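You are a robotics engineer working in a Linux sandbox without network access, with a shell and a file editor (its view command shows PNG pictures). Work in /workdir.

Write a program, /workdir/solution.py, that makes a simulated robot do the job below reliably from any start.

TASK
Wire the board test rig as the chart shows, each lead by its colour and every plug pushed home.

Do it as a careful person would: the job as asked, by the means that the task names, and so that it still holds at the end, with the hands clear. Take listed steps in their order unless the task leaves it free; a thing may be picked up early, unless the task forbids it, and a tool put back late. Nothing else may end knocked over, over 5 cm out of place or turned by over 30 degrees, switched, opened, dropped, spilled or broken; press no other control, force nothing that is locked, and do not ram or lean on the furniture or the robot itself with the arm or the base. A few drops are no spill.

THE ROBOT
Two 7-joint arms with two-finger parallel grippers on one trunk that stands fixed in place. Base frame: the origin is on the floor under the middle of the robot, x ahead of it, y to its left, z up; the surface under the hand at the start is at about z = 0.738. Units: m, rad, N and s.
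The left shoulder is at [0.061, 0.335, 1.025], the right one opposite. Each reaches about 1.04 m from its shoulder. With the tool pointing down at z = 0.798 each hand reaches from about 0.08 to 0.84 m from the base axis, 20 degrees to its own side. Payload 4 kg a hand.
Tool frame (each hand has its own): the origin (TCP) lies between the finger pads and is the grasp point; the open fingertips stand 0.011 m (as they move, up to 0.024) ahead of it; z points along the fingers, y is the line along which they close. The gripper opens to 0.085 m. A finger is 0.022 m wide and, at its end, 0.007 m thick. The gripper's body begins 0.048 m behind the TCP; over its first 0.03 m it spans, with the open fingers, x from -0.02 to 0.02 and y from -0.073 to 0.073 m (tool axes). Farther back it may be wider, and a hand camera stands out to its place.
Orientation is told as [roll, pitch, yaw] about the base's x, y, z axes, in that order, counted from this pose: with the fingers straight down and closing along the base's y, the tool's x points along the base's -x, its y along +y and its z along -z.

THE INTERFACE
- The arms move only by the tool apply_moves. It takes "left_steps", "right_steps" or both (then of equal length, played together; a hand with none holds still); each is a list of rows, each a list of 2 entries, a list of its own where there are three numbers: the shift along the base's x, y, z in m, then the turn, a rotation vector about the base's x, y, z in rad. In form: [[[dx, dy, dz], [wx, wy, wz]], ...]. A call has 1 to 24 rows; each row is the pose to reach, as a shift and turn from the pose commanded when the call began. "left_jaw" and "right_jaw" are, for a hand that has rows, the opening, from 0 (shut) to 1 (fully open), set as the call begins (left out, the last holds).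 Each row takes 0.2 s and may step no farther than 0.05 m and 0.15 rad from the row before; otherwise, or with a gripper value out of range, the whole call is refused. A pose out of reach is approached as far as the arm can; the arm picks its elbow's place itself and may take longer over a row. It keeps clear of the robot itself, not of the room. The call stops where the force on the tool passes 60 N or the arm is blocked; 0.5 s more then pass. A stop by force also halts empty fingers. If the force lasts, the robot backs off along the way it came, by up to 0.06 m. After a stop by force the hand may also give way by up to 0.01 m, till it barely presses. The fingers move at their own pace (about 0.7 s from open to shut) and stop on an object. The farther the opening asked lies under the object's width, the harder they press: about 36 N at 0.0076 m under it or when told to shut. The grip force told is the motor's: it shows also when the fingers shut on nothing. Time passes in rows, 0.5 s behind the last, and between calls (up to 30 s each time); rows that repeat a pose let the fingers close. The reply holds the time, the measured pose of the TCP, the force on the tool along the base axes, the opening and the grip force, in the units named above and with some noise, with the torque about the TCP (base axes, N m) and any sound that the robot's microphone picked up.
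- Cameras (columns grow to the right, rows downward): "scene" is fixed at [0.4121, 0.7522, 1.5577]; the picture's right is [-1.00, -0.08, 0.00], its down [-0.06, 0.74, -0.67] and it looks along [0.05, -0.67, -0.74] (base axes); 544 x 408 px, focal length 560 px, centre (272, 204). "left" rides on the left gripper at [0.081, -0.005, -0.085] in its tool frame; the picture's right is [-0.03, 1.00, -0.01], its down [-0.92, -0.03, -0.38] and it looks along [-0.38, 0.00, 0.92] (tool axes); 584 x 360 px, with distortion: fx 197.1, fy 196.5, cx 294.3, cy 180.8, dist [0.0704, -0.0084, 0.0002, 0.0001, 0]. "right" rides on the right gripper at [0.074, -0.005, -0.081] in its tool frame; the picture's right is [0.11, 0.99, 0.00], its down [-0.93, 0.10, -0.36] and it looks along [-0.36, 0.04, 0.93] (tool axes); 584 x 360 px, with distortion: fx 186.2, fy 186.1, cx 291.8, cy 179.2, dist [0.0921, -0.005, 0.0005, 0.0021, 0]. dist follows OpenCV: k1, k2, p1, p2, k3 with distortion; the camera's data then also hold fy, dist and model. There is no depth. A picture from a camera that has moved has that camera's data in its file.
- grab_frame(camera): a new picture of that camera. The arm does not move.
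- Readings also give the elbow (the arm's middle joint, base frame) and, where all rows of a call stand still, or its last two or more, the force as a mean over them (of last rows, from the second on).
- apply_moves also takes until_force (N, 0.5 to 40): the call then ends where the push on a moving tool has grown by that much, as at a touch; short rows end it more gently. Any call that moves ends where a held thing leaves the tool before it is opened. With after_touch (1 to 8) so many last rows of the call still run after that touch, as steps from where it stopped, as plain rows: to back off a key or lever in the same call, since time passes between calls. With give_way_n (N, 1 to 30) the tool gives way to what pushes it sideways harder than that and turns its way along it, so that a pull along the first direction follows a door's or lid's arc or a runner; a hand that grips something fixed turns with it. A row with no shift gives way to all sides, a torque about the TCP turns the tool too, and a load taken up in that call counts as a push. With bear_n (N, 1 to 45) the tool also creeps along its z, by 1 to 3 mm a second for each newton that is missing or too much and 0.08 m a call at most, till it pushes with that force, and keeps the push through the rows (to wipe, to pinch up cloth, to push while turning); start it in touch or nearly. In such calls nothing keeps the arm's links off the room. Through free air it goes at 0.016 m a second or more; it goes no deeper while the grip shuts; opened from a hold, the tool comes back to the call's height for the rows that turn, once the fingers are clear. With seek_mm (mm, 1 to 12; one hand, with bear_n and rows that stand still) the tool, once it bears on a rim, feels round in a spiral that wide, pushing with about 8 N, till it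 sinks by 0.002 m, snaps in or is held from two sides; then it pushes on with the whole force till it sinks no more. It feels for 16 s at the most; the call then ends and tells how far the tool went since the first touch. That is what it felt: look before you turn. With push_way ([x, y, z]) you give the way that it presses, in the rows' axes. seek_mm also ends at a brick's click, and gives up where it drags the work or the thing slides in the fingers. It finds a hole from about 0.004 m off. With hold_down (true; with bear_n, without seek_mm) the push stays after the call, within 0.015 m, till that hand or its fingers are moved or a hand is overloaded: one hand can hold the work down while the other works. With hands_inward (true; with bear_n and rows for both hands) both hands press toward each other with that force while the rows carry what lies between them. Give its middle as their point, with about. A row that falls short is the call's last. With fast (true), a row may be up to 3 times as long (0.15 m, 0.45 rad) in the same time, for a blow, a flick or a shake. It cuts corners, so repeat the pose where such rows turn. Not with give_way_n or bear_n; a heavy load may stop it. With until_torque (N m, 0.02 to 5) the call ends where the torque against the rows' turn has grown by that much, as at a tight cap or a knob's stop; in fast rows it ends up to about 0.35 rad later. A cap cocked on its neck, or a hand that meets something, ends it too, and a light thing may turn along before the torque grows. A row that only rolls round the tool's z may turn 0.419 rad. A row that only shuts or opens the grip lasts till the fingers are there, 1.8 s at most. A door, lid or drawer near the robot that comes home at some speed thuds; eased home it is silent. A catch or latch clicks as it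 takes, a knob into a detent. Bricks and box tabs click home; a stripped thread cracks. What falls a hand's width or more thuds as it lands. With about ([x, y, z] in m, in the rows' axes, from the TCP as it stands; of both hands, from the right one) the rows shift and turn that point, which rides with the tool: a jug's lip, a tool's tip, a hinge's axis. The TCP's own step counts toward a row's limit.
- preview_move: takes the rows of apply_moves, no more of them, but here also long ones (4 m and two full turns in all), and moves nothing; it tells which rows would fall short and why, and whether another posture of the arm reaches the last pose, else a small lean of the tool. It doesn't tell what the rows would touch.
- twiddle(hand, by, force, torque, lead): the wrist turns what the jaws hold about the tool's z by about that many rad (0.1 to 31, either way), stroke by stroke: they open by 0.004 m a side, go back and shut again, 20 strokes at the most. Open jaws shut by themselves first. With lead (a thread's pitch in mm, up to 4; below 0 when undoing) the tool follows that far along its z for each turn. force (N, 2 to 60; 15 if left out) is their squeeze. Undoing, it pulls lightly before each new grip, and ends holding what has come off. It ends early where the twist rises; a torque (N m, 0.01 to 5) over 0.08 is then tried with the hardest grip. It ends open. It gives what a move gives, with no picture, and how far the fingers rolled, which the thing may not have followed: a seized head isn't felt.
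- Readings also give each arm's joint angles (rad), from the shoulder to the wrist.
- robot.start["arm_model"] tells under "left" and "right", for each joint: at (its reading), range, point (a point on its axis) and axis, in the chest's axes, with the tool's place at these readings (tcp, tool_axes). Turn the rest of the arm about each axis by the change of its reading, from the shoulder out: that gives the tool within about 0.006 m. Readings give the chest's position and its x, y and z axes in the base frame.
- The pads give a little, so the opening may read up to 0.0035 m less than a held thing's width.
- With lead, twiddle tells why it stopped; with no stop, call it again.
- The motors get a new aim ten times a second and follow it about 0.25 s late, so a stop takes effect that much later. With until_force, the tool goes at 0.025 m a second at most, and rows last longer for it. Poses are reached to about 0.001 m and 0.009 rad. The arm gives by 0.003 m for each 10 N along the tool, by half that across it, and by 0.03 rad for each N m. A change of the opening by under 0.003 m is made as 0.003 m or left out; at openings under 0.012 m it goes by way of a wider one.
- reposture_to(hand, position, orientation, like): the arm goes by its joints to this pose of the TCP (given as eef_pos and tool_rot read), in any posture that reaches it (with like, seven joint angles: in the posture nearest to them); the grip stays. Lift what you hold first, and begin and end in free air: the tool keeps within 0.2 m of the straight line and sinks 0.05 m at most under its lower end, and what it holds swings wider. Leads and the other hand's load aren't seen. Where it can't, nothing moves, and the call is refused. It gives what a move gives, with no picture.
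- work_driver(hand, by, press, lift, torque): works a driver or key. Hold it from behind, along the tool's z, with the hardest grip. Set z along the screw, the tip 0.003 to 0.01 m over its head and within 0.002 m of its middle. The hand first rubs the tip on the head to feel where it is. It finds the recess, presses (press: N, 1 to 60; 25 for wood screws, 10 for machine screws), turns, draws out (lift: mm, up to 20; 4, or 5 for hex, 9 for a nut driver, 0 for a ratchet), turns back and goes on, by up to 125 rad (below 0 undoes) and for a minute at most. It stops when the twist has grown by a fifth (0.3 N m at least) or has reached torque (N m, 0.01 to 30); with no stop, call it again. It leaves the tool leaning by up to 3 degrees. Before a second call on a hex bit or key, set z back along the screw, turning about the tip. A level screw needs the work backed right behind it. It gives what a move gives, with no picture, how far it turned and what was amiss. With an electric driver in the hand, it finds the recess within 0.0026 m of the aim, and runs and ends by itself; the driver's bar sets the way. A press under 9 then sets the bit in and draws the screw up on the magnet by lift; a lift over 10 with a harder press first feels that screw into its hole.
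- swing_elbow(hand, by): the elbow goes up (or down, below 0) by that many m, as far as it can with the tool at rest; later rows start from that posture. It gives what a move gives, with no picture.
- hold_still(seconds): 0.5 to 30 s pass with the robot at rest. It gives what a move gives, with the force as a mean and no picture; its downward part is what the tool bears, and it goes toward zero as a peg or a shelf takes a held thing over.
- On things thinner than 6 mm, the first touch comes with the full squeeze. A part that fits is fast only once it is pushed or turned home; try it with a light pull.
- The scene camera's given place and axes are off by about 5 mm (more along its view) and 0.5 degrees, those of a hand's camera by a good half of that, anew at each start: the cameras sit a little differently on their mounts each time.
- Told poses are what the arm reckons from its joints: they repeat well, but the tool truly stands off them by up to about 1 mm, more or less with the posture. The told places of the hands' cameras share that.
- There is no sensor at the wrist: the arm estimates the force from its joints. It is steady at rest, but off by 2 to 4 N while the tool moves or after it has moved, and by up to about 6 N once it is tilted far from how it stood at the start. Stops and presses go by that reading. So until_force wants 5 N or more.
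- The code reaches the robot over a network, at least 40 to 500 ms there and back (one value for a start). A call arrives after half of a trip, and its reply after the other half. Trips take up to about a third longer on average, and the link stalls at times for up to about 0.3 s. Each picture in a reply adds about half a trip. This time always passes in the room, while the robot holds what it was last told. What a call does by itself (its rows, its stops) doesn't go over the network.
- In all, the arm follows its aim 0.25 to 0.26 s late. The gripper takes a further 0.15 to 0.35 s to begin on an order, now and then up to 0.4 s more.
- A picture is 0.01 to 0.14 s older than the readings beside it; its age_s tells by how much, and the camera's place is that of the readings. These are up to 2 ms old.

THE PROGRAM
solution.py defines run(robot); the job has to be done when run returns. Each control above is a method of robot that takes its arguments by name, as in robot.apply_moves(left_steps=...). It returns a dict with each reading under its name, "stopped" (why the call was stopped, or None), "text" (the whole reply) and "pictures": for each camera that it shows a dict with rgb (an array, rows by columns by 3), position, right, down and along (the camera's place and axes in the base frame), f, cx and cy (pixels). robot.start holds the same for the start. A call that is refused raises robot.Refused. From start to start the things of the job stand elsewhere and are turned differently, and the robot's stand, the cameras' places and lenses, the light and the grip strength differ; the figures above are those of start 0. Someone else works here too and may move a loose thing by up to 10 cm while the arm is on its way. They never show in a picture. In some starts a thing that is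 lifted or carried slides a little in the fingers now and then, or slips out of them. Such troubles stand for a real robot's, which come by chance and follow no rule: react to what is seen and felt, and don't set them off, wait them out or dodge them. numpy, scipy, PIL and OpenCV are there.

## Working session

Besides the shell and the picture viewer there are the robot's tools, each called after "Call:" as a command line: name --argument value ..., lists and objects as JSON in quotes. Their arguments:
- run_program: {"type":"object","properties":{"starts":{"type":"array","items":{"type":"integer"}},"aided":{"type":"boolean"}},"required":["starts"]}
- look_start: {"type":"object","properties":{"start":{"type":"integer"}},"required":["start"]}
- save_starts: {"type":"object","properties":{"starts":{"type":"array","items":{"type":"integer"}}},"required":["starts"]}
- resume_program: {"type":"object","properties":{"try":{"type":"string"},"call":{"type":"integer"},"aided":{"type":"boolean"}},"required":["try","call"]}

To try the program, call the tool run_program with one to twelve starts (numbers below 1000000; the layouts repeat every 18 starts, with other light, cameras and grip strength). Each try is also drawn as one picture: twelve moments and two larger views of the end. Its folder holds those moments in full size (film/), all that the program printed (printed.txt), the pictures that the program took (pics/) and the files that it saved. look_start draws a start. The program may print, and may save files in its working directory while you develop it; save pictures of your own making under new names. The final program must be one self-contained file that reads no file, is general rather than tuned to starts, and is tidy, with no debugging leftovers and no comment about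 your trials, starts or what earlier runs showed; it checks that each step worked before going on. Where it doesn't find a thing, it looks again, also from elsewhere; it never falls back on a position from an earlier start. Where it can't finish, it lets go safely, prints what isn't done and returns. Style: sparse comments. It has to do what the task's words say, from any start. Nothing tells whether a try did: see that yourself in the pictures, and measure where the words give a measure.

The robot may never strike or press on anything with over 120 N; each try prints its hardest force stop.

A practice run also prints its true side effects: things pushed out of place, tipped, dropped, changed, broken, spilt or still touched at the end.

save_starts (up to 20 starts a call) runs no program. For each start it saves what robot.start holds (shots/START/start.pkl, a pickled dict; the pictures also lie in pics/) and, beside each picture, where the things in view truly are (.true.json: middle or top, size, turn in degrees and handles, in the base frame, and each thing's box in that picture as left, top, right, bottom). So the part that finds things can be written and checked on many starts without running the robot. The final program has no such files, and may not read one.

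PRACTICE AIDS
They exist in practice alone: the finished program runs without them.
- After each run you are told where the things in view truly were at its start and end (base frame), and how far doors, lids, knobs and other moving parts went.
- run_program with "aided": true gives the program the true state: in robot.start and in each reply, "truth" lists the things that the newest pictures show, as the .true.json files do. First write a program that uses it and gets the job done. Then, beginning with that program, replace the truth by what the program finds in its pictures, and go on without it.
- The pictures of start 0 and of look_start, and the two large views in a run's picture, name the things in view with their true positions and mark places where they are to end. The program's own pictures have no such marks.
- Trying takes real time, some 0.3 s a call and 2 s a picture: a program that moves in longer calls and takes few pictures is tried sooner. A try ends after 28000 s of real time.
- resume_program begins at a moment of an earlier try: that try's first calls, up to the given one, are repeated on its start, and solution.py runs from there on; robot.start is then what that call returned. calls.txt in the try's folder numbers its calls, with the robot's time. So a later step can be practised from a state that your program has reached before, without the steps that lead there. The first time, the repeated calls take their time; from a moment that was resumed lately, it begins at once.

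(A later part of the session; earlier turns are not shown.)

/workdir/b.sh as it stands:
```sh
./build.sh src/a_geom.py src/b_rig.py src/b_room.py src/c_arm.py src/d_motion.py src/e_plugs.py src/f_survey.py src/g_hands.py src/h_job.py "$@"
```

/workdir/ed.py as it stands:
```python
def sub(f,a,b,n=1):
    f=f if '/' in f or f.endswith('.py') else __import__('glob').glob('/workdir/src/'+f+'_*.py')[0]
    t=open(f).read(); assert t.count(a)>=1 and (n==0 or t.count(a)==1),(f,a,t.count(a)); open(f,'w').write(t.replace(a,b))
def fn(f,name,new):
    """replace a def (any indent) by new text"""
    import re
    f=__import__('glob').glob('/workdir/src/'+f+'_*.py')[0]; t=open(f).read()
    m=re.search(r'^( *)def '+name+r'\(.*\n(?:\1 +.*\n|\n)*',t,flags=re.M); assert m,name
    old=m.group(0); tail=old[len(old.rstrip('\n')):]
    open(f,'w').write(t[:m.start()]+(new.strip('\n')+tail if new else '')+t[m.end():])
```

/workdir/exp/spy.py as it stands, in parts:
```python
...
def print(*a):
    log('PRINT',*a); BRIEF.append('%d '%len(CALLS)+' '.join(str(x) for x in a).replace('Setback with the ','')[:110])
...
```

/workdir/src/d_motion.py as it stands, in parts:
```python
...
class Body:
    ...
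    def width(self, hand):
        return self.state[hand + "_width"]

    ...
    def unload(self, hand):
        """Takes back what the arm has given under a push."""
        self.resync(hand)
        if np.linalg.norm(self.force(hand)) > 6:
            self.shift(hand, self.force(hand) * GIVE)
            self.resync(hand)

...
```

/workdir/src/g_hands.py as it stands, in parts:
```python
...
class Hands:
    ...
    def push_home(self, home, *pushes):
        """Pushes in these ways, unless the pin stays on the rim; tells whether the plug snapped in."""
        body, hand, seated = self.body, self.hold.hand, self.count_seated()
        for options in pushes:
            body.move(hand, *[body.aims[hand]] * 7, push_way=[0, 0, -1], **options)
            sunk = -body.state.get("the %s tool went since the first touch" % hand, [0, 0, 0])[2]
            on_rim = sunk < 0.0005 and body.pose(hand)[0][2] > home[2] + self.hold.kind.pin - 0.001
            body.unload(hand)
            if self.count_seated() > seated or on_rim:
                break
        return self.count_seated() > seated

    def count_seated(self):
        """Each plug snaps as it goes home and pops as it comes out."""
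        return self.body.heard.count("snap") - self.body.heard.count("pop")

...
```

```bash
cd /workdir && cat > tmp/e.py <<'EOF'
from ed import *
sub('g','''"""Pushes in these ways, unless the pin stays on the rim; tells whether the plug snapped in."""''','''"""Pushes in these ways, unless the pin stays on the rim or the plug slips; tells whether it snapped in."""''')
sub('g','''            body.unload(hand)
            if self.count_seated() > seated or on_rim:''','''            slipped = "left the tool" in str(body.state["stopped"]) or body.width(hand) < self.hold.kind.width / 2
            body.unload(hand)
            if self.count_seated() > seated or on_rim or slipped:''')
EOF
PYTHONPATH=$PYTHONPATH:.:src python3 tmp/e.py; cat mm.sh; time bash mm.sh 1 2>&1 | tail -22 | cut -c1-200
```

```text
(timeout 560 python3 md.py $1 0 1 2 3 4 5 6 7 8 > tmp/m1.txt 2>&1 & timeout 560 python3 md.py $1 9 10 11 12 13 14 15 16 17 > tmp/m2.txt 2>&1; wait); cat tmp/m1.txt tmp/m2.txt | sed 's/array//g; s/Setback with the//; s/  */ /g' | grep -v "^ *$" | awk "!s[\$0]++" | cut -c1-250 | head -24
0 971s r9; 1 1025s r22; 2 981s r8; 3 984s r14; 4 988s r12; 5 1006s r17; nopick red [0.3 0.35 0.74] 139 {None: 55} [((0, 'j3'), 80), ((1, 'j3'), 72)] [ 0.51 -0.24 0.97 1.61 0.09 0. ]
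6 1019s r17; 7 1036s r23; nopick black [ 0.61 -0.34 0.74] 10 {'room19': 16, None: 39} [((1, 'room5'), 104)] [0.67 0.15 0.97 4.52 0.09 0. ]
8 971s r6; 9 996s r18; nopick black [ 0.57 -0.13 0.74] 16 {'room19': 18, None: 35} [((1, 'room5'), 96)] [0.51 0.36 0.97 4.83 0.09 0. ]
10 996s r11; 11 1019s r16; 12 1002s r12; 13 989s r10; 14 1000s r10; 15 967s r7; 16 982s r14; 17 1022s r19; 
real	4m8.260s
user	8m0.580s
sys	0m4.624s
```

```bash
cd /workdir && cat src/a_geom.py src/b_rig.py | grep -v '^\s*$'
```

```text
"""Wires the board test rig as its chart shows.
One hand picks a plug off the bench and passes it to the other, which takes it from behind, lays out
the lead's loose end and pushes the plug home till it snaps. The lead's second plug follows likewise.
"""
from collections import defaultdict, namedtuple
from contextlib import contextmanager
from copy import copy
from functools import partial
from itertools import cycle, product
import cv2
import numpy as np
from scipy.optimize import least_squares, linear_sum_assignment, minimize
from scipy.spatial import cKDTree
from scipy.spatial.transform import Rotation
DOWN = np.diag([-1.0, 1.0, -1.0])
UP = np.array([0.0, 0.0, 1.0])
HANDS = ("left", "right")
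class Trouble(Exception):
    """A step did not work."""
def unit(v):
    v = np.asarray(v, float)
    return v / max(np.linalg.norm(v), 1e-12)
def rot(vec):
    return cv2.Rodrigues(np.asarray(vec, float))[0]
def rot_z(angle):
    return rot([0, 0, angle])
def rot_y(angle):
    return rot([0, angle, 0])
def rotvec(matrix):
    return Rotation.from_matrix(matrix).as_rotvec()
def wrap(angle):
    return (angle + np.pi) % (2 * np.pi) - np.pi
class Frame:
    """An upright frame: its origin and its turn about the vertical."""
    def __init__(self, x, y, z, yaw):
        self.centre, self.yaw, self.axes = np.array([x, y, z]), yaw, rot_z(yaw)
    def world(self, local):
        return np.asarray(local, float) @ self.axes.T + self.centre
    def local(self, points):
        return (np.asarray(points, float) - self.centre) @ self.axes
class View:
    """A picture with its camera's pose and lens."""
    def __init__(self, data):
        self.rgb = np.ascontiguousarray(data["rgb"])
        self.pos = np.array(data["position"], float)
        u, _, vt = np.linalg.svd(np.column_stack([data["right"], data["down"], data["along"]]))
        self.axes = u @ vt
        self.f = np.array([data["f"], data.get("fy", data["f"])], float)
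        self.c = np.array([data["cx"], data["cy"]], float)
        self.dist = np.array(data.get("dist", np.zeros(5)), float)
        self.tool, self.width = None, None
    def project(self, points):
        q = (np.asarray(points, float) - self.pos) @ self.axes
        z = np.maximum(q[..., 2], 1e-4)
        x, y = q[..., 0] / z, q[..., 1] / z
        r2 = np.minimum(x * x + y * y, 3.2)
        k1, k2, p1, p2, k3 = self.dist
        gain = 1 + r2 * (k1 + r2 * (k2 + r2 * k3))
        u = x * gain + 2 * p1 * x * y + p2 * (r2 + 2 * x * x)
        v = y * gain + p1 * (r2 + 2 * y * y) + 2 * p2 * x * y
        return np.stack([u, v], -1) * self.f + self.c
    def rays(self, pixels):
        pixels = np.asarray(pixels, float)
        matrix = np.array([[self.f[0], 0, self.c[0]], [0, self.f[1], self.c[1]], [0, 0, 1]])
        flat = cv2.undistortPointsIter(pixels.reshape(-1, 1, 2), matrix, self.dist, None, None,
                                       (cv2.TERM_CRITERIA_COUNT, 20, 0))[:, 0]
        rays = np.column_stack([flat, np.ones(len(flat))]) @ self.axes.T
        rays /= np.linalg.norm(rays, axis=1, keepdims=True)
        return rays.reshape(pixels.shape[:-1] + (3,))
    def all_rays(self):
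        h, w = self.rgb.shape[:2]
        coarse = np.stack(np.meshgrid(*[(np.arange(n // 4) + 0.5) * n / (n // 4) - 0.5 for n in (w, h)]), -1)
        return cv2.resize(self.rays(coarse), (w, h))
    def past_fingers(self, rays):
        """Which rays the camera's own gripper lets by."""
        if self.tool is None:
            return np.ones(rays.shape[:-1], bool)
        eye, rays = (self.pos - self.tool[0]) @ self.tool[1], rays @ self.tool[1]
        front, back = [eye + rays * ((x - eye[0]) / np.minimum(rays[..., :1], -1e-6)) for x in (0.012, -0.012)]
        end = 0.027 - 1.75 * self.width ** 2
        inside = np.abs(back[..., 1]) < np.minimum(self.width / 2 - 0.003, 0.065 + front[..., 2])
        outside = np.abs(front[..., 1]) > self.width / 2 + 0.014 + 0.55 * (end - front[..., 2])
        return (front[..., 2] > end) | (inside | outside) & (front[..., 2] > -0.04)
    def on_plane(self, rays, z):
        return self.pos + rays * ((z - self.pos[2]) / np.minimum(rays[..., 2:], -1e-6))
    def sample(self, points, image=None):
        """The picture's values at a grid of points in the room, and where it shows them."""
        image = self.rgb if image is None else image
        uv = np.clip(self.project(points), -9, 9999).astype(np.float32)
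        h, w = image.shape[:2]
        seen = (uv[..., 0] >= 0) & (uv[..., 0] <= w - 1) & (uv[..., 1] >= 0) & (uv[..., 1] <= h - 1)
        return cv2.remap(image, uv, None, cv2.INTER_LINEAR, borderMode=cv2.BORDER_REPLICATE), seen
from a_geom import *
# The rig in its own frame (mm): x away from the reader of its labels, y to the left.
MODULES = {
    "adapter": ((18, 100, 72, 170), (60, 60, 66)),
    "regulator": ((18, 100, -72, 60), (185, 187, 192)),
    "ammeter": ((18, 100, -170, -84), (190, 165, 55)),
    "flasher": ((-100, -6, 104, 170), (70, 100, 170)),
    "jig": ((-100, -6, -72, 92), (75, 125, 110)),
    "voltmeter": ((-100, -6, -170, -84), (200, 105, 70)),
}
RED, BLACK, GREY, WHITE = (185, 55, 55), (45, 45, 48), (135, 138, 150), (230, 230, 235)
# Socket: place, module, ring colour, ring radius.
SOCKETS = {
    "DC OUT": ((48, 122), "adapter", GREY, 7.1),
    "DC IN": ((42, 38), "regulator", GREY, 7.1),
    "REGULATOR +": ((42, -6), "regulator", RED, 7.1),
    "REGULATOR -": ((42, -50), "regulator", BLACK, 7.1),
    "AMMETER IN": ((42, -107), "ammeter", RED, 7.1),
    "AMMETER OUT": ((42, -149), "ammeter", RED, 7.1),
    "FLASHER USB": ((-60, 138), "flasher", WHITE, 9.4),
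    "JIG USB": ((-78, 68), "jig", WHITE, 7.1),
    "BAT -": ((-38, -6), "jig", BLACK, 7.1),
    "BAT +": ((-38, -50), "jig", RED, 7.1),
    "TEST -": ((-80, -6), "jig", BLACK, 7.1),
    "TEST +": ((-80, -50), "jig", RED, 7.1),
    "VOLTMETER -": ((-80, -107), "voltmeter", BLACK, 7.1),
    "VOLTMETER +": ((-80, -149), "voltmeter", RED, 7.1),
}
SHINY_PATCH = (-42, 53), (16, 33)  # middle and half size of the circuit board on the jig
RIG_HEIGHT = 0.050
NOMINAL_TABLE = 0.738
class Rig(Frame):
    """The rig's frame lies in the middle of its modules' tops."""
    def __init__(self, x, y, z, yaw):
        super().__init__(x, y, z, yaw)
        self.top, self.table = z, z - RIG_HEIGHT
    def socket(self, name):
        return self.world([*np.divide(SOCKETS[name][0], 1000), 0])
def plane_grid(centre, half_x, half_y, step, yaw=0.0):
    u = np.arange(-round(half_x / step), round(half_x / step) + 1) * step
    v = np.arange(-round(half_y / step), round(half_y / step) + 1) * step
    grid = np.stack(np.broadcast_arrays(u[:, None], v[None], 0.0), -1)
    return grid @ rot_z(yaw).T + centre
def log_colour(rgb):
    """Log brightness and two log colour differences."""
    r, g, b = np.moveaxis(np.log(np.asarray(rgb, np.float32) + 12), -1, 0)
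    return np.stack([(r + g + b) / 3, r - g, (r + g) / 2 - b], -1)
def spot_rig(view):
    """Coarse pose of the rig from the colours of its modules, with a score up to 1."""
    step, z = 0.005, NOMINAL_TABLE + RIG_HEIGHT
    want = log_colour([colour for _, colour in MODULES.values()])
    want -= want.mean(0)
    best = (0.0, None)
    for yaw in np.radians(np.arange(-75, 76, 2.0)):
        grid = plane_grid(np.array([0.5, 0, z]), 0.36, 0.5, step, yaw)
        rgb, seen = view.sample(grid)
        image = log_colour(rgb)
        means, variance, inside = [], 0, 1
        for (x0, x1, y0, y1), _ in MODULES.values():
            size = (int((y1 - y0) / 1000 / step) | 1, int((x1 - x0) / 1000 / step) | 1)
            shift = (-round((x0 + x1) / 2000 / step), -round((y0 + y1) / 2000 / step))
            mean = cv2.blur(image, size)
            means.append(np.roll(mean, shift, (0, 1)))
            variance = variance + np.roll((cv2.blur(image ** 2, size) - mean ** 2).sum(-1), shift, (0, 1))
            inside = inside * np.roll(seen, shift, (0, 1))
        means = np.array(means) - np.mean(means, 0)
        energy = ((means ** 2).sum((0, 3)) + variance + 0.02) * (want ** 2).sum()
        score = inside * np.einsum("mijc,mc->ij", means, want) / np.sqrt(energy)
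        at = np.unravel_index(score.argmax(), score.shape)
        if score[at] > best[0]:
            best = (score[at], Rig(*grid[at], yaw))
    return best
def peak(score):
    """Place of a map's highest value, finer than its cells, and that value."""
    i, j = np.unravel_index(score.argmax(), score.shape)
    if not (0 < i < score.shape[0] - 1 and 0 < j < score.shape[1] - 1):
        return np.array([i, j], float), -1.0
    fine = [0.5 * (a - c) / min(a - 2 * b + c, -1e-9) for a, b, c in (score[i - 1:i + 2, j], score[i, j - 1:j + 2])]
    return np.array([i, j]) + fine, score[i, j]
def find_ring(view, rig, name, reach):
    """Where a socket's ring shows in the plane of the tops, and how well it matches."""
    _, module, colour, radius = SOCKETS[name]
    step = 0.0003
    half = round((radius + 3.2) / 1000 / step)
    size = half * step + reach
    grid = plane_grid(rig.socket(name), size, size, step)
    rgb, seen = view.sample(grid)
    if seen.mean() < 0.8:
        return rig.socket(name), -1.0
    image = rgb.astype(np.float32) @ unit(np.subtract(colour, MODULES[module][1])).astype(np.float32)
    off = np.abs(np.hypot(*np.mgrid[-half:half + 1, -half:half + 1]) * step * 1000 - radius)
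    ring = np.exp(-0.5 * (off / 1.3) ** 2).astype(np.float32)
    score = cv2.matchTemplate(image, ring, cv2.TM_CCOEFF_NORMED, mask=(off < 2.8).astype(np.float32))
    at, value = peak(np.nan_to_num(score, nan=0, posinf=0, neginf=0))
    return grid[half, half] + [*(at * step), 0], value
def find_rings(view, rig, reach):
    """Pixels of the sockets that show clearly."""
    found = {}
    for name in SOCKETS:
        point, score = find_ring(view, rig, name, reach)
        if score > 0.6:
            found[name] = view.project(point)
    return found
def corrected(view, mount):
    """The view with its camera shifted and turned on its mount, in the camera's own axes."""
    view = copy(view)
    view.pos, view.axes = view.pos + view.axes @ mount[:3], view.axes @ rot(mount[3:])
    return view
def adjust(rig, shots):
    """Fits the rig's pose and both cameras' mounts to the rings in (hand, view, rings) shots."""
    def unpack(x):
        return Rig(*x[:4]), dict(zip(HANDS, x[4:16].reshape(2, 6))), x[16:].reshape(-1, 6)
    def residuals(x):
        fit, mounts, play = unpack(x)
        out = [(x[4:16].reshape(2, 6) / [0.004, 0.004, 0.005, 0.006, 0.006, 0.006]).ravel() * 0.3,
               (play / [0.0004, 0.0004, 0.0004, 0.001, 0.001, 0.001]).ravel() * 0.3]
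        for (hand, view, rings), extra in zip(shots, play):
            points = np.array([fit.socket(name) for name in rings])
            out.append((corrected(view, mounts[hand] + extra).project(points) - list(rings.values())).ravel())
        return np.concatenate(out)
    start = np.concatenate([rig.centre, [rig.yaw], np.zeros(12 + 6 * len(shots))])
    return unpack(least_squares(residuals, start, loss="soft_l1", f_scale=0.5, x_scale=0.001).x)
def agreement(image, seen, pattern, known):
    """Correlation of a colour pattern with a picture at every shift, over what both show, and how many cells that is."""
    def slide(a, b):
        return cv2.matchTemplate((a * seen).astype(np.float32), (b * known).astype(np.float32), cv2.TM_CCORR)
    count = np.maximum(slide(1, 1), 1)
    shared, own, wanted = 0, slide((image ** 2).sum(-1), 1), slide(1, (pattern ** 2).sum(-1))
    for a, b in zip(cv2.split(image), cv2.split(pattern)):
        sum_a, sum_b = slide(a, 1), slide(1, b)
        shared += slide(a, b) - sum_a * sum_b / count
        own -= sum_a ** 2 / count
        wanted -= sum_b ** 2 / count
    return shared / np.sqrt((np.abs(own) + 0.002 * count) * (np.abs(wanted) + 0.002 * count)), count
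class RigTop:
    """A picture of the empty rig from above, to tell later where it stands and which sockets show."""
    def __init__(self, views, rig):
        grid = plane_grid(0, 0.1, 0.17, 0.001)
        x, y, _ = grid.transpose(2, 0, 1) * 1000
        faces = np.any([(x0 < x) & (x < x1) & (y0 < y) & (y < y1) for (x0, x1, y0, y1), _ in MODULES.values()], 0)
        self.image, weights = np.zeros(grid.shape, np.float32), np.zeros(x.shape)
        for view in views:
            image, seen = self.flat(view, rig.world(grid))
            if (seen & faces & (weights > 0)).any():
                image -= np.median((image - self.image)[seen & faces & (weights > 0)], 0)
            weight = seen * faces * ((view.pos[2] - rig.top) / ((rig.world(grid) - view.pos) ** 2).sum(-1)) ** 6
            weights += weight
            self.image += (image - self.image) * (weight / np.maximum(weights, 1e-9))[..., None]
        self.known = weights > 0
    @staticmethod
    def flat(view, points):
        rgb, seen = view.sample(points)
        return log_colour(rgb) - np.float32([4.8, 0, 0]), seen & view.past_fingers(points - view.pos)
    def match(self, view, rig, cell, reach, degrees):
        """The best score, and the pose that has it, within so many cells (mm each) and these turns."""
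        pattern, best = cv2.blur(self.image, (cell, cell))[::cell, ::cell], (0.0, rig)
        for yaw in rig.yaw + np.radians(degrees):
            points = plane_grid(rig.centre, 0.1 + reach * cell / 1000, 0.17 + reach * cell / 1000, cell / 1000, yaw)
            score, count = agreement(*self.flat(view, points), pattern, self.known[::cell, ::cell])
            at, value = peak(score * np.minimum(count * cell ** 2 / 9000, 1))
            if value > best[0]:
                best = value, Rig(*rig.centre + rot_z(yaw) @ [*(at - reach) * cell / 1000, 0], yaw)
        return best
    def locate(self, view, rig):
        """How well the rig shows in a picture, and its pose."""
        near, far = [self.match(view, start, 1, 7, np.arange(-2, 2.1, 0.5))
                     for start in (rig, self.match(view, rig, 5, 30, np.arange(-39, 40, 3))[1])]
        return far if far[0] > near[0] + 0.02 else near
    def bareness(self, view, rig, name):
        """How much a socket looks as it did when empty, up to 1."""
        x, y = np.add(SOCKETS[name][0], (100, 170))
        around = np.s_[x - 9:x + 10, y - 9:y + 10]
        score, count = agreement(*self.flat(view, plane_grid(rig.socket(name), 0.012, 0.012, 0.001, rig.yaw)),
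                                 self.image[around], self.known[around] & (np.hypot(*np.mgrid[-9:10, -9:10]) < 9.5))
        return (score * (count > 250)).max()
```

```bash
cd /workdir && cp -r src old/src_w13 && bash b.sh && python3 - <<'EOF'
import ast,re,collections
s=open('solution.py').read(); t=ast.parse(s)
words=collections.Counter(re.findall(r'\w+',s))
names=[n.name for n in ast.walk(t) if isinstance(n,(ast.FunctionDef,ast.ClassDef))]
names+=[x.id for n in t.body if isinstance(n,ast.Assign) for tt in n.targets for x in ast.walk(tt) if isinstance(x,ast.Name)]
names+=[a.asname or a.name for n in t.body if isinstance(n,(ast.Import,ast.ImportFrom)) for a in n.names]
print([n for n in names if words[n]<2]); print(len(s.split('\n')),max(map(len,s.split('\n'))))
for f in ast.walk(t):
    if isinstance(f,ast.FunctionDef):
        st={x.id for x in ast.walk(f) if isinstance(x,ast.Name) and isinstance(x.ctx,ast.Store)}|{a.arg for a in f.args.args}
        ld={x.id for x in ast.walk(f) if isinstance(x,ast.Name) and isinstance(x.ctx,ast.Load)}
        if st-ld-{'_','self'}: print(f.name,st-ld-{'_','self'})
EOF
bash b.sh exp/spy.py
```

```text
[]
2090 143
ways_aside {'cord', 'hold'}
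ways_off {'piece', 'hold'}
```

Call:
run_program --starts '[250,171,144,145,146,147,148,141,138,152,150,136]'

```text
start 250: the program ran to its end; ended at 1520 s after 544 calls; force stops 0; side effects: none; picture: runs/055_start250/film.png
truly, at the start (base frame, m): grey test lead middle [0.62, 0.265, 0.749]; grey barrel plug middle [0.596, 0.37, 0.751], turned 5.0 degrees; grey barrel plug middle [0.635, 0.37, 0.751], turned -178.0 degrees; red test lead middle [0.374, 0.283, 0.749]; red banana plug middle [0.337, 0.386, 0.751], turned 11.0 degrees; red banana plug middle [0.377, 0.394, 0.751], turned -169.0 degrees; yellow test lead middle [0.461, 0.17, 0.748]; yellow banana plug middle [0.393, 0.257, 0.751], turned 25.0 degrees; yellow banana plug middle [0.429, 0.276, 0.751], turned -147.0 degrees; black test lead middle [0.548, -0.229, 0.749]; black banana plug middle [0.645, -0.177, 0.751], turned -76.0 degrees; black banana plug middle [0.654, -0.216, 0.751], turned 105.0 degrees; blue test lead middle [0.673, -0.344, 0.75]; blue banana plug middle [0.77, -0.285, 0.751], turned 140.0 degrees; blue banana plug middle [0.74, -0.281, 0.751], turned 133.0 degrees; green test lead middle [0.495, -0.375, 0.749]
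truly, at the end (base frame, m): grey test lead middle [0.601, 0.155, 0.824]; grey barrel plug middle [0.644, 0.12, 0.804], turned 97.0 degrees; grey barrel plug middle [0.632, 0.203, 0.804], turned -86.0 degrees; red test lead middle [0.7, 0.036, 0.813]; red banana plug middle [0.676, -0.022, 0.801], turned 5.0 degrees; red banana plug middle [0.654, 0.077, 0.801], turned 10.0 degrees; yellow test lead middle [0.66, -0.001, 0.825]; yellow banana plug middle [0.585, 0.016, 0.801], turned -144.0 degrees; yellow banana plug middle [0.685, -0.063, 0.801], turned 151.0 degrees; black test lead middle [0.596, 0.01, 0.844]; black banana plug middle [0.576, 0.059, 0.801], turned 149.0 degrees; black banana plug middle [0.664, 0.034, 0.801], turned 142.0 degrees; blue test lead middle [0.534, -0.049, 0.816]; blue banana plug middle [0.566, -0.09, 0.801], turned 119.0 degrees; blue banana plug middle [0.544, 0.007, 0.801], turned -22.0 degrees; green test lead middle [0.564, -0.006, 0.813]
463 grey lead: the pull that freed it may have turned the plug in the fingers. 
2 setbacks, 1520 s sim, 4075 s real

start 171: the program ran to its end; ended at 1505 s after 533 calls; force stops 0; side effects: none; picture: runs/055_start171/film.png
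truly, at the start (base frame, m): grey test lead middle [0.679, 0.065, 0.738]; grey barrel plug middle [0.632, 0.163, 0.74], turned 28.0 degrees; grey barrel plug middle [0.695, 0.17, 0.74], turned 177.0 degrees; red test lead middle [0.449, 0.2, 0.738]; red banana plug middle [0.48, 0.273, 0.74], turned 157.0 degrees; red banana plug middle [0.444, 0.312, 0.74], turned -31.0 degrees; yellow test lead middle [0.531, 0.217, 0.738]; yellow banana plug middle [0.552, 0.336, 0.74], turned -40.0 degrees; yellow banana plug middle [0.595, 0.288, 0.74], turned -45.0 degrees; black test lead middle [0.381, -0.313, 0.739]; black banana plug middle [0.49, -0.32, 0.74], turned -103.0 degrees; black banana plug middle [0.481, -0.359, 0.74], turned 114.0 degrees; blue test lead middle [0.283, -0.336, 0.739]; blue banana plug middle [0.384, -0.367, 0.74], turned 110.0 degrees; blue banana plug middle [0.334, -0.453, 0.74], turned 40.0 degrees; green test lead middle [0.376, -0.362, 0.739]
truly, at the end (base frame, m): grey test lead middle [0.57, 0.012, 0.812]; grey barrel plug middle [0.621, 0.006, 0.794], turned 41.0 degrees; grey barrel plug middle [0.567, -0.06, 0.794], turned -170.0 degrees; red test lead middle [0.543, -0.166, 0.802]; red banana plug middle [0.484, -0.178, 0.79], turned -18.0 degrees; red banana plug middle [0.542, -0.095, 0.79], turned 97.0 degrees; yellow test lead middle [0.446, -0.132, 0.801]; yellow banana plug middle [0.46, -0.213, 0.79], turned 172.0 degrees; yellow banana plug middle [0.452, -0.086, 0.79], turned -73.0 degrees; black test lead middle [0.454, -0.109, 0.808]; black banana plug middle [0.477, -0.05, 0.79], turned -2.0 degrees; black banana plug middle [0.517, -0.132, 0.79], turned 84.0 degrees; blue test lead middle [0.419, -0.105,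 0.805]; blue banana plug middle [0.36, -0.143, 0.79], turned -1.0 degrees; blue banana plug middle [0.417, -0.062, 0.79], turned 13.0 degrees; green test lead middle [0.441, -0.057, 0.809]
457 grey lead: the plug didn't go into DC IN. 
2 setbacks, 1505 s sim, 4205 s real

start 144: the program ran to its end; ended at 1468 s after 542 calls; force stops 0; side effects: none; picture: runs/055_start144/film.png
truly, at the start (base frame, m): grey test lead middle [0.74, 0.143, 0.74]; grey barrel plug middle [0.714, 0.243, 0.743], turned 8.0 degrees; grey barrel plug middle [0.756, 0.246, 0.743], turned -24.0 degrees; red test lead middle [0.442, 0.235, 0.74]; red banana plug middle [0.465, 0.342, 0.743], turned -21.0 degrees; red banana plug middle [0.503, 0.327, 0.743], turned 159.0 degrees; yellow test lead middle [0.542, 0.289, 0.74]; yellow banana plug middle [0.638, 0.359, 0.743], turned 102.0 degrees; yellow banana plug middle [0.631, 0.317, 0.742], turned -90.0 degrees; black test lead middle [0.407, -0.288, 0.74]; black banana plug middle [0.517, -0.289, 0.743], turned -104.0 degrees; black banana plug middle [0.506, -0.328, 0.743], turned 76.0 degrees; blue test lead middle [0.412, -0.465, 0.744]; blue banana plug middle [0.486, -0.409, 0.743], turned -60.0 degrees; blue banana plug middle [0.541, -0.472, 0.743], turned 140.0 degrees; green test lead middle [0.319, -0.481, 0.74]
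truly, at the end (base frame, m): grey test lead middle [0.614, 0.09, 0.81]; grey barrel plug middle [0.577, 0.038, 0.796], turned 148.0 degrees; grey barrel plug middle [0.59, 0.121, 0.796], turned -125.0 degrees; red test lead middle [0.571, -0.049, 0.815]; red banana plug middle [0.564, -0.106, 0.792], turned 54.0 degrees; red banana plug middle [0.573, -0.006, 0.792], turned -161.0 degrees; yellow test lead middle [0.523, -0.085, 0.812]; yellow banana plug middle [0.56, -0.148, 0.792], turned -47.0 degrees; yellow banana plug middle [0.489, -0.042, 0.792], turned 115.0 degrees; black test lead middle [0.493, -0.053, 0.82]; black banana plug middle [0.493, 0.002, 0.792], turned 148.0 degrees; black banana plug middle [0.569, -0.049, 0.792], turned 156.0 degrees; blue test lead middle [0.462, -0.101, 0.807]; blue banana plug middle [0.447, -0.038, 0.792], turned -82.0 degrees; blue banana plug middle [0.438, -0.137, 0.792], turned 29.0 degrees; green test lead middle [0.43, -0.056, 0.848]
341 red lead: the plug didn't go into AMMETER IN. 
2 setbacks, 1468 s sim, 4293 s real

start 145: the program ran to its end; ended at 1230 s after 442 calls; force stops 0; side effects: none; picture: runs/055_start145/film.png
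truly, at the start (base frame, m): grey test lead middle [0.552, 0.323, 0.745]; grey barrel plug middle [0.529, 0.422, 0.747], turned -18.0 degrees; grey barrel plug middle [0.628, 0.419, 0.747], turned -56.0 degrees; red test lead middle [0.394, 0.324, 0.746]; red banana plug middle [0.392, 0.423, 0.747], turned -6.0 degrees; red banana plug middle [0.373, 0.427, 0.747], turned -1.0 degrees; yellow test lead middle [0.458, 0.338, 0.745]; yellow banana plug middle [0.469, 0.423, 0.747], turned -28.0 degrees; yellow banana plug middle [0.493, 0.455, 0.747], turned 159.0 degrees; black test lead middle [0.404, -0.205, 0.745]; black banana plug middle [0.514, -0.198, 0.747], turned -100.0 degrees; black banana plug middle [0.507, -0.237, 0.747], turned 80.0 degrees; blue test lead middle [0.356, -0.273, 0.745]; blue banana plug middle [0.463, -0.263, 0.747], turned -102.0 degrees; blue banana plug middle [0.456, -0.338, 0.747], turned 60.0 degrees; green test lead middle [0.32, -0.462, 0.745]
truly, at the end (base frame, m): grey test lead middle [0.529, 0.162, 0.818]; grey barrel plug middle [0.551, 0.101, 0.8], turned 6.0 degrees; grey barrel plug middle [0.567, 0.184, 0.8], turned -89.0 degrees; red test lead middle [0.503, -0.015, 0.838]; red banana plug middle [0.546, 0.057, 0.797], turned -172.0 degrees; red banana plug middle [0.533, -0.043, 0.797], turned -24.0 degrees; yellow test lead middle [0.515, -0.032, 0.825]; yellow banana plug middle [0.461, 0.024, 0.797], turned 137.0 degrees; yellow banana plug middle [0.528, -0.084, 0.797], turned -48.0 degrees; black test lead middle [0.519, 0.008, 0.838]; black banana plug middle [0.466, 0.067, 0.797], turned 114.0 degrees; black banana plug middle [0.54, 0.014, 0.797], turned 154.0 degrees; blue test lead middle [0.397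, -0.002, 0.818]; blue banana plug middle [0.419, 0.029, 0.797], turned 74.0 degrees; blue banana plug middle [0.407, -0.069, 0.797], turned 133.0 degrees; green test lead middle [0.445, -0.001, 0.813]
 
0 setbacks, 1230 s sim, 3301 s real

start 146: the program ran to its end; ended at 1500 s after 500 calls; force stops 0; side effects: none; picture: runs/055_start146/film.png
truly, at the start (base frame, m): grey test lead middle [0.595, 0.185, 0.744]; grey barrel plug middle [0.584, 0.291, 0.747], turned -90.0 degrees; grey barrel plug middle [0.624, 0.288, 0.747], turned -108.0 degrees; red test lead middle [0.357, 0.243, 0.745]; red banana plug middle [0.332, 0.346, 0.747], turned -142.0 degrees; red banana plug middle [0.368, 0.35, 0.747], turned 178.0 degrees; yellow test lead middle [0.49, 0.341, 0.745]; yellow banana plug middle [0.473, 0.476, 0.747], turned 1.0 degrees; yellow banana plug middle [0.531, 0.41, 0.747], turned -171.0 degrees; black test lead middle [0.5, -0.273, 0.746]; black banana plug middle [0.602, -0.236, 0.747], turned 100.0 degrees; black banana plug middle [0.61, -0.277, 0.747], turned 100.0 degrees; blue test lead middle [0.394, -0.346, 0.743]; blue banana plug middle [0.476, -0.278, 0.747], turned 85.0 degrees; blue banana plug middle [0.503, -0.341, 0.747], turned 115.0 degrees; green test lead middle [0.525, -0.498, 0.745]
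truly, at the end (base frame, m): grey test lead middle [0.616, 0.088, 0.822]; grey barrel plug middle [0.636, 0.175, 0.801], turned 121.0 degrees; grey barrel plug middle [0.63, 0.091, 0.801], turned -111.0 degrees; red test lead middle [0.67, -0.006, 0.812]; red banana plug middle [0.63, 0.047, 0.797], turned 7.0 degrees; red banana plug middle [0.63, -0.054, 0.797], turned 8.0 degrees; yellow test lead middle [0.556, -0.073, 0.823]; yellow banana plug middle [0.63, -0.096, 0.797], turned -45.0 degrees; yellow banana plug middle [0.55, 0.003, 0.797], turned 52.0 degrees; black test lead middle [0.572, 0.062, 0.823]; black banana plug middle [0.55, 0.047, 0.797], turned -35.0 degrees; black banana plug middle [0.63, 0.003, 0.797], turned 114.0 degrees; blue test lead middle [0.481, -0.052, 0.811]; blue banana plug middle [0.508, 0.003, 0.797], turned -101.0 degrees; blue banana plug middle [0.508, -0.096, 0.797], turned 37.0 degrees; green test lead middle [0.464, 0.0, 0.823]
358 grey lead: the pull that freed it may have turned the plug in the fingers. 
1 setbacks, 1500 s sim, 3716 s real

start 147: the program ran to its end; ended at 1296 s after 512 calls; force stops 0; side effects: none; picture: runs/055_start147/film.png
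truly, at the start (base frame, m): grey test lead middle [0.666, 0.28, 0.749]; grey barrel plug middle [0.682, 0.365, 0.751], turned -170.0 degrees; grey barrel plug middle [0.707, 0.378, 0.751], turned 160.0 degrees; red test lead middle [0.494, 0.283, 0.75]; red banana plug middle [0.494, 0.405, 0.751], turned -157.0 degrees; red banana plug middle [0.496, 0.365, 0.751], turned -10.0 degrees; yellow test lead middle [0.53, 0.329, 0.749]; yellow banana plug middle [0.569, 0.433, 0.751], turned -37.0 degrees; yellow banana plug middle [0.601, 0.409, 0.751], turned 144.0 degrees; black test lead middle [0.441, -0.227, 0.749]; black banana plug middle [0.55, -0.236, 0.751], turned -105.0 degrees; black banana plug middle [0.539, -0.274, 0.751], turned 75.0 degrees; blue test lead middle [0.312, -0.2, 0.747]; blue banana plug middle [0.428, -0.233, 0.751], turned 59.0 degrees; blue banana plug middle [0.372, -0.28, 0.751], turned 75.0 degrees; green test lead middle [0.414, -0.4, 0.751]
truly, at the end (base frame, m): grey test lead middle [0.637, 0.081, 0.818]; grey barrel plug middle [0.675, 0.057, 0.804], turned 22.0 degrees; grey barrel plug middle [0.689, 0.14, 0.805], turned -65.0 degrees; red test lead middle [0.706, -0.046, 0.811]; red banana plug middle [0.66, -0.087, 0.801], turned -6.0 degrees; red banana plug middle [0.67, 0.014, 0.801], turned -75.0 degrees; yellow test lead middle [0.601, -0.097, 0.841]; yellow banana plug middle [0.586, -0.022, 0.801], turned 160.0 degrees; yellow banana plug middle [0.656, -0.129, 0.801], turned -44.0 degrees; black test lead middle [0.62, 0.01, 0.846]; black banana plug middle [0.591, 0.022, 0.801], turned 99.0 degrees; black banana plug middle [0.666, -0.03, 0.801], turned 133.0 degrees; blue test lead middle [0.494,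 -0.062, 0.822]; blue banana plug middle [0.544, -0.018, 0.802], turned -95.0 degrees; blue banana plug middle [0.535, -0.117, 0.801], turned 95.0 degrees; green test lead middle [0.49, -0.004, 0.831]
434 green lead: no arm can get there. 
2 setbacks, 1296 s sim, 3450 s real

start 148: the program ran to its end; ended at 1291 s after 445 calls; force stops 0; side effects: none; picture: runs/055_start148/film.png
truly, at the start (base frame, m): grey test lead middle [0.515, 0.337, 0.737]; grey barrel plug middle [0.545, 0.409, 0.739], turned -58.0 degrees; grey barrel plug middle [0.609, 0.415, 0.739], turned 143.0 degrees; red test lead middle [0.368, 0.308, 0.737]; red banana plug middle [0.36, 0.409, 0.739], turned -2.0 degrees; red banana plug middle [0.393, 0.421, 0.739], turned 175.0 degrees; yellow test lead middle [0.439, 0.357, 0.738]; yellow banana plug middle [0.439, 0.477, 0.739], turned -27.0 degrees; yellow banana plug middle [0.49, 0.442, 0.739], turned -32.0 degrees; black test lead middle [0.393, -0.217, 0.738]; black banana plug middle [0.513, -0.201, 0.739], turned -79.0 degrees; black banana plug middle [0.482, -0.257, 0.739], turned 84.0 degrees; blue test lead middle [0.278, -0.301, 0.737]; blue banana plug middle [0.379, -0.218, 0.74], turned 25.0 degrees; blue banana plug middle [0.368, -0.296, 0.739], turned 121.0 degrees; green test lead middle [0.442, -0.247, 0.741]
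truly, at the end (base frame, m): grey test lead middle [0.508, 0.131, 0.807]; grey barrel plug middle [0.521, 0.135, 0.793], turned 67.0 degrees; grey barrel plug middle [0.503, 0.217, 0.793], turned -86.0 degrees; red test lead middle [0.584, 0.048, 0.829]; red banana plug middle [0.562, -0.004, 0.789], turned -35.0 degrees; red banana plug middle [0.534, 0.092, 0.789], turned -133.0 degrees; yellow test lead middle [0.506, -0.042, 0.817]; yellow banana plug middle [0.469, 0.028, 0.789], turned 165.0 degrees; yellow banana plug middle [0.574, -0.045, 0.789], turned -39.0 degrees; black test lead middle [0.471, 0.016, 0.824]; black banana plug middle [0.546, 0.05, 0.789], turned 165.0 degrees; black banana plug middle [0.457, 0.07, 0.789], turned -179.0 degrees; blue test lead middle [0.471, -0.043, 0.806]; blue banana plug middle [0.457, -0.079, 0.789], turned 137.0 degrees; blue banana plug middle [0.429, 0.016, 0.789], turned 49.0 degrees; green test lead middle [0.405, -0.003, 0.803]
 
0 setbacks, 1291 s sim, 3144 s real

start 141: the program ran to its end; ended at 1403 s after 528 calls; force stops 0; side effects: none; picture: runs/055_start141/film.png
truly, at the start (base frame, m): grey test lead middle [0.62, 0.284, 0.744]; grey barrel plug middle [0.658, 0.386, 0.746], turned 174.0 degrees; grey barrel plug middle [0.637, 0.367, 0.746], turned 23.0 degrees; red test lead middle [0.468, 0.228, 0.744]; red banana plug middle [0.477, 0.316, 0.746], turned -19.0 degrees; red banana plug middle [0.494, 0.34, 0.746], turned -13.0 degrees; yellow test lead middle [0.526, 0.291, 0.744]; yellow banana plug middle [0.54, 0.4, 0.746], turned -21.0 degrees; yellow banana plug middle [0.578, 0.386, 0.746], turned 159.0 degrees; black test lead middle [0.402,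 -0.256, 0.744]; black banana plug middle [0.507, -0.275, 0.746], turned -109.0 degrees; black banana plug middle [0.496, -0.313, 0.746], turned 72.0 degrees; blue test lead middle [0.317, -0.264, 0.745]; blue banana plug middle [0.408, -0.326, 0.746], turned -129.0 degrees; blue banana plug middle [0.371, -0.356, 0.746], turned -162.0 degrees; green test lead middle [0.334, -0.428, 0.744]
truly, at the end (base frame, m): grey test lead middle [0.585, 0.044, 0.816]; grey barrel plug middle [0.61, 0.114, 0.799], turned -93.0 degrees; grey barrel plug middle [0.613, 0.03, 0.799], turned 2.0 degrees; red test lead middle [0.589, -0.078, 0.82]; red banana plug middle [0.617, -0.013, 0.796], turned 69.0 degrees; red banana plug middle [0.628, -0.114, 0.796], turned -14.0 degrees; yellow test lead middle [0.613, -0.092, 0.812]; yellow banana plug middle [0.543, -0.066, 0.796], turned 94.0 degrees; black test lead middle [0.554, -0.073, 0.834]; black banana plug middle [0.538, -0.022, 0.796], turned 164.0 degrees; black banana plug middle [0.622, -0.057, 0.796], turned 131.0 degrees; blue test lead middle [0.539, -0.119, 0.813]; blue banana plug middle [0.512, -0.169, 0.796], turned 125.0 degrees; blue banana plug middle [0.501, -0.07, 0.796], turned -128.0 degrees; green test lead middle [0.47, -0.064, 0.797]; green banana plug middle [0.507, -0.127, 0.796], turned 54.0 degrees
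274 yellow lead: the left hand doesn't hold it as it should. 
3 setbacks, 1403 s sim, 3606 s real

start 138: the program ran to its end; ended at 1326 s after 473 calls; force stops 0; side effects: none; picture: runs/055_start138/film.png
truly, at the start (base frame, m): grey test lead middle [0.578, 0.288, 0.744]; grey barrel plug middle [0.556, 0.357, 0.744], turned 18.0 degrees; grey barrel plug middle [0.504, 0.382, 0.744], turned 41.0 degrees; red test lead middle [0.324, 0.252, 0.742]; red banana plug middle [0.353, 0.371, 0.744], turned -11.0 degrees; red banana plug middle [0.366, 0.332, 0.744], turned 165.0 degrees; yellow test lead middle [0.438, 0.325, 0.742]; yellow banana plug middle [0.416, 0.449, 0.744], turned 27.0 degrees; yellow banana plug middle [0.445, 0.4, 0.744], turned -158.0 degrees; black test lead middle [0.365, -0.26, 0.742]; black banana plug middle [0.476, -0.276, 0.744], turned -102.0 degrees; black banana plug middle [0.459, -0.298, 0.744], turned 82.0 degrees; blue test lead middle [0.244, -0.374, 0.744]; blue banana plug middle [0.363, -0.367, 0.744], turned 116.0 degrees; blue banana plug middle [0.308, -0.373, 0.744], turned 139.0 degrees; green test lead middle [0.366, -0.494, 0.742]
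truly, at the end (base frame, m): grey test lead middle [0.552, 0.085, 0.845]; grey barrel plug middle [0.524, 0.03, 0.798], turned 151.0 degrees; grey barrel plug middle [0.555, 0.108, 0.798], turned -121.0 degrees; red test lead middle [0.531, -0.083, 0.807]; red banana plug middle [0.48, -0.108, 0.794], turned -5.0 degrees; red banana plug middle [0.51, -0.012, 0.794], turned 147.0 degrees; yellow test lead middle [0.494, -0.089, 0.816]; yellow banana plug middle [0.467, -0.148, 0.794], turned -38.0 degrees; yellow banana plug middle [0.421, -0.03, 0.794], turned -123.0 degrees; black test lead middle [0.489, -0.029, 0.816]; black banana plug middle [0.497, -0.054, 0.794], turned 138.0 degrees; black banana plug middle [0.434, 0.012, 0.794], turned 28.0 degrees; blue test lead middle [0.366, -0.044, 0.821]; blue banana plug middle [0.351, -0.111, 0.794], turned 107.0 degrees; blue banana plug middle [0.381, -0.017, 0.794], turned -37.0 degrees; green test lead middle [0.355, -0.043, 0.827]
 
0 setbacks, 1326 s sim, 3406 s real

start 152: the program ran to its end; ended at 1496 s after 533 calls; force stops 0; side effects: none; picture: runs/055_start152/film.png
truly, at the start (base frame, m): grey test lead middle [0.662, 0.046, 0.735]; grey barrel plug middle [0.627, 0.138, 0.737], turned -69.0 degrees; grey barrel plug middle [0.655, 0.138, 0.736], turned -131.0 degrees; red test lead middle [0.546, 0.182, 0.735]; red banana plug middle [0.499, 0.255, 0.736], turned 4.0 degrees; red banana plug middle [0.504, 0.295, 0.736], turned -163.0 degrees; yellow test lead middle [0.601, 0.245, 0.734]; yellow banana plug middle [0.55, 0.357, 0.736], turned 5.0 degrees; yellow banana plug middle [0.655, 0.347, 0.736], turned -175.0 degrees; black test lead middle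 [0.511, -0.357, 0.735]; black banana plug middle [0.608, -0.34, 0.736], turned 148.0 degrees; black banana plug middle [0.59, -0.388, 0.736], turned -156.0 degrees; blue test lead middle [0.455, -0.385, 0.736]; blue banana plug middle [0.521, -0.393, 0.737], turned 52.0 degrees; blue banana plug middle [0.572, -0.416, 0.737], turned 154.0 degrees; green test lead middle [0.48, -0.508, 0.734]
truly, at the end (base frame, m): grey test lead middle [0.603, -0.024, 0.864]; grey barrel plug middle [0.631, -0.087, 0.79], turned -157.0 degrees; red test lead middle [0.577, -0.179, 0.802]; red banana plug middle [0.625, -0.131, 0.786], turned 71.0 degrees; red banana plug middle [0.61, -0.231, 0.786], turned -49.0 degrees; yellow test lead middle [0.565, -0.2, 0.811]; yellow banana plug middle [0.604, -0.272, 0.786], turned -42.0 degrees; yellow banana plug middle [0.539, -0.163, 0.786], turned -7.0 degrees; black test lead middle [0.55, -0.129, 0.803]; black banana plug middle [0.546, -0.119, 0.786], turned 114.0 degrees; black banana plug middle [0.618, -0.174, 0.786], turned 64.0 degrees; blue test lead middle [0.473, -0.203, 0.817]; blue banana plug middle [0.498, -0.156, 0.786], turned -172.0 degrees; blue banana plug middle [0.483, -0.254, 0.786], turned 28.0 degrees; green test lead middle [0.46, -0.156, 0.81]; green banana plug middle [0.504, -0.113, 0.786], turned 81.0 degrees
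317 grey lead: the pull that freed it may have turned the plug in the fingers. 
2 setbacks, 1496 s sim, 3595 s real

start 150: the program ran to its end; ended at 1365 s after 514 calls; force stops 0; side effects: none; picture: runs/055_start150/film.png
truly, at the start (base frame, m): grey test lead middle [0.497, 0.336, 0.733]; grey barrel plug middle [0.44, 0.437, 0.735], turned 15.0 degrees; grey barrel plug middle [0.459, 0.407, 0.735], turned -136.0 degrees; red test lead middle [0.371, 0.288, 0.733]; red banana plug middle [0.296, 0.354, 0.735], turned 34.0 degrees; red banana plug middle [0.337, 0.398, 0.735], turned -163.0 degrees; yellow test lead middle [0.461, 0.174, 0.732]; yellow banana plug middle [0.451, 0.284, 0.735], turned -84.0 degrees; yellow banana plug middle [0.492, 0.28, 0.736], turned 165.0 degrees; black test lead middle [0.403, -0.244, 0.733]; black banana plug middle [0.507, -0.209, 0.735], turned -84.0 degrees; black banana plug middle [0.51, -0.249, 0.735], turned -90.0 degrees; blue test lead middle [0.497, -0.261, 0.733]; blue banana plug middle [0.582, -0.192, 0.735], turned -65.0 degrees; blue banana plug middle [0.599, -0.228, 0.735], turned 115.0 degrees; green test lead middle [0.39, -0.363, 0.733]
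truly, at the end (base frame, m): grey test lead middle [0.525, 0.068, 0.807]; grey barrel plug middle [0.552, 0.151, 0.789], turned -113.0 degrees; grey barrel plug middle [0.527, 0.071, 0.789], turned 26.0 degrees; red test lead middle [0.548, -0.043, 0.793]; red banana plug middle [0.494, -0.07, 0.785], turned 18.0 degrees; red banana plug middle [0.517, 0.028, 0.785], turned -176.0 degrees; yellow test lead middle [0.499, -0.042, 0.81]; yellow banana plug middle [0.429, 0.003, 0.785], turned -135.0 degrees; yellow banana plug middle [0.485, -0.111, 0.785], turned -3.0 degrees; black test lead middle [0.427, -0.011, 0.813]; black banana plug middle [0.507, -0.015, 0.785], turned 149.0 degrees; black banana plug middle [0.439, 0.046, 0.785], turned 136.0 degrees; blue test lead middle [0.372, -0.045, 0.818]; blue banana plug middle [0.389, 0.013, 0.785], turned 123.0 degrees; blue banana plug middle [0.366, -0.084, 0.785], turned 151.0 degrees; green test lead middle [0.391, -0.005, 0.799]
180 yellow lead: the pull that freed it may have turned the plug in the fingers. 
1 setbacks, 1365 s sim, 3499 s real

start 136: the program ran to its end; ended at 1276 s after 489 calls; force stops 0; side effects: none; picture: runs/055_start136/film.png
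truly, at the start (base frame, m): grey test lead middle [0.568, 0.454, 0.736]; grey barrel plug middle [0.51, 0.489, 0.738], turned 29.0 degrees; grey barrel plug middle [0.479, 0.546, 0.738], turned -124.0 degrees; red test lead middle [0.379, 0.335, 0.736]; red banana plug middle [0.31, 0.422, 0.738], turned 38.0 degrees; red banana plug middle [0.346, 0.44, 0.738], turned -157.0 degrees; yellow test lead middle [0.409, 0.352, 0.737]; yellow banana plug middle [0.421, 0.422, 0.738], turned -46.0 degrees; yellow banana plug middle [0.465, 0.472, 0.738], turned -24.0 degrees; black test lead middle [0.463, -0.162, 0.736]; black banana plug middle [0.567, -0.133, 0.738], turned -83.0 degrees; black banana plug middle [0.572, -0.173, 0.738], turned 98.0 degrees; blue test lead middle [0.458, -0.252, 0.736]; blue banana plug middle [0.561, -0.213, 0.738], turned 118.0 degrees; blue banana plug middle [0.562, -0.282, 0.738], turned -111.0 degrees; green test lead middle [0.443, -0.433, 0.736]
truly, at the end (base frame, m): grey test lead middle [0.603, 0.145, 0.827]; grey barrel plug middle [0.559, 0.213, 0.792], turned -56.0 degrees; grey barrel plug middle [0.551, 0.129, 0.792], turned -146.0 degrees; red test lead middle [0.564, 0.051, 0.824]; red banana plug middle [0.551, 0.085, 0.788], turned 148.0 degrees; red banana plug middle [0.549, -0.016, 0.788], turned -6.0 degrees; yellow test lead middle [0.494, -0.014, 0.816]; yellow banana plug middle [0.549, -0.058, 0.788], turned -156.0 degrees; yellow banana plug middle [0.47, 0.042, 0.788], turned 79.0 degrees; black test lead middle [0.513, 0.041, 0.842]; black banana plug middle [0.471, 0.086, 0.788], turned 98.0 degrees; black banana plug middle [0.55, 0.041, 0.788], turned 163.0 degrees; blue test lead middle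 [0.441, 0.036, 0.806]; blue banana plug middle [0.428, 0.042, 0.789], turned -163.0 degrees; blue banana plug middle [0.427, -0.057, 0.788], turned -69.0 degrees; green test lead middle [0.459, 0.014, 0.815]
236 red lead: the pull that freed it may have turned the plug in the fingers. 
1 setbacks, 1276 s sim, 3419 s real
```

```bash
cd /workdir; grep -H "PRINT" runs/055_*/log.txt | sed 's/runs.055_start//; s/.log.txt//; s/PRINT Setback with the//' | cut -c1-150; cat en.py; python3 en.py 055
```

```text
136:236 638s  red lead: the pull that freed it may have turned the plug in the fingers.
141:72 180s  green lead: the right hand didn't get there: stopped in row 5 (right hand): the held thing left the tool; the commanded pose is now the m
141:165 437s  white lead: its second plug had to be laid out anew.
141:274 729s  yellow lead: the left hand doesn't hold it as it should.
144:284 764s  red lead: the pull that freed it may have turned the plug in the fingers.
144:341 947s  red lead: the plug didn't go into AMMETER IN.
146:358 1086s  grey lead: the pull that freed it may have turned the plug in the fingers.
147:383 997s  grey lead: the right hand didn't get there: out of reach.
147:434 1109s  green lead: no arm can get there.
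150:180 509s  yellow lead: the pull that freed it may have turned the plug in the fingers.
152:278 768s  white lead: the right arm finds no clear way on.
152:317 892s  grey lead: the pull that freed it may have turned the plug in the fingers.
171:402 1124s  grey lead: the pull that freed it may have turned the plug in the fingers.
171:457 1303s  grey lead: the plug didn't go into DC IN.
250:313 906s  yellow lead: its cord is caught under the rig.
250:463 1314s  grey lead: the pull that freed it may have turned the plug in the fingers.
# en.py RUN : last check_rig picture of each start, rectified at plug height
from dev import *
import glob
ims=[]
for f in sorted(glob.glob('runs/%s_*/spy.pkl'%sys.argv[1])):
    run=f.split('/')[1]; room,V,d=load(run); v=[v for v in V if v.tag=='check_rig'][-1]; rig=Rig(*v.rig)
    A=v.sample(plane_grid(rig.centre,0.13,0.2,0.0013,rig.yaw)[::-1,::-1])[0][...,::-1].copy(); h=''.join(str(c[2].get('heard')) for c in d['calls'])
    cv2.putText(A,'%s seated %d'%(run[9:],h.count('snap')-h.count('pop')),(2,12),0,0.45,(255,0,255)); ims.append(A)
grid(ims,4)
```

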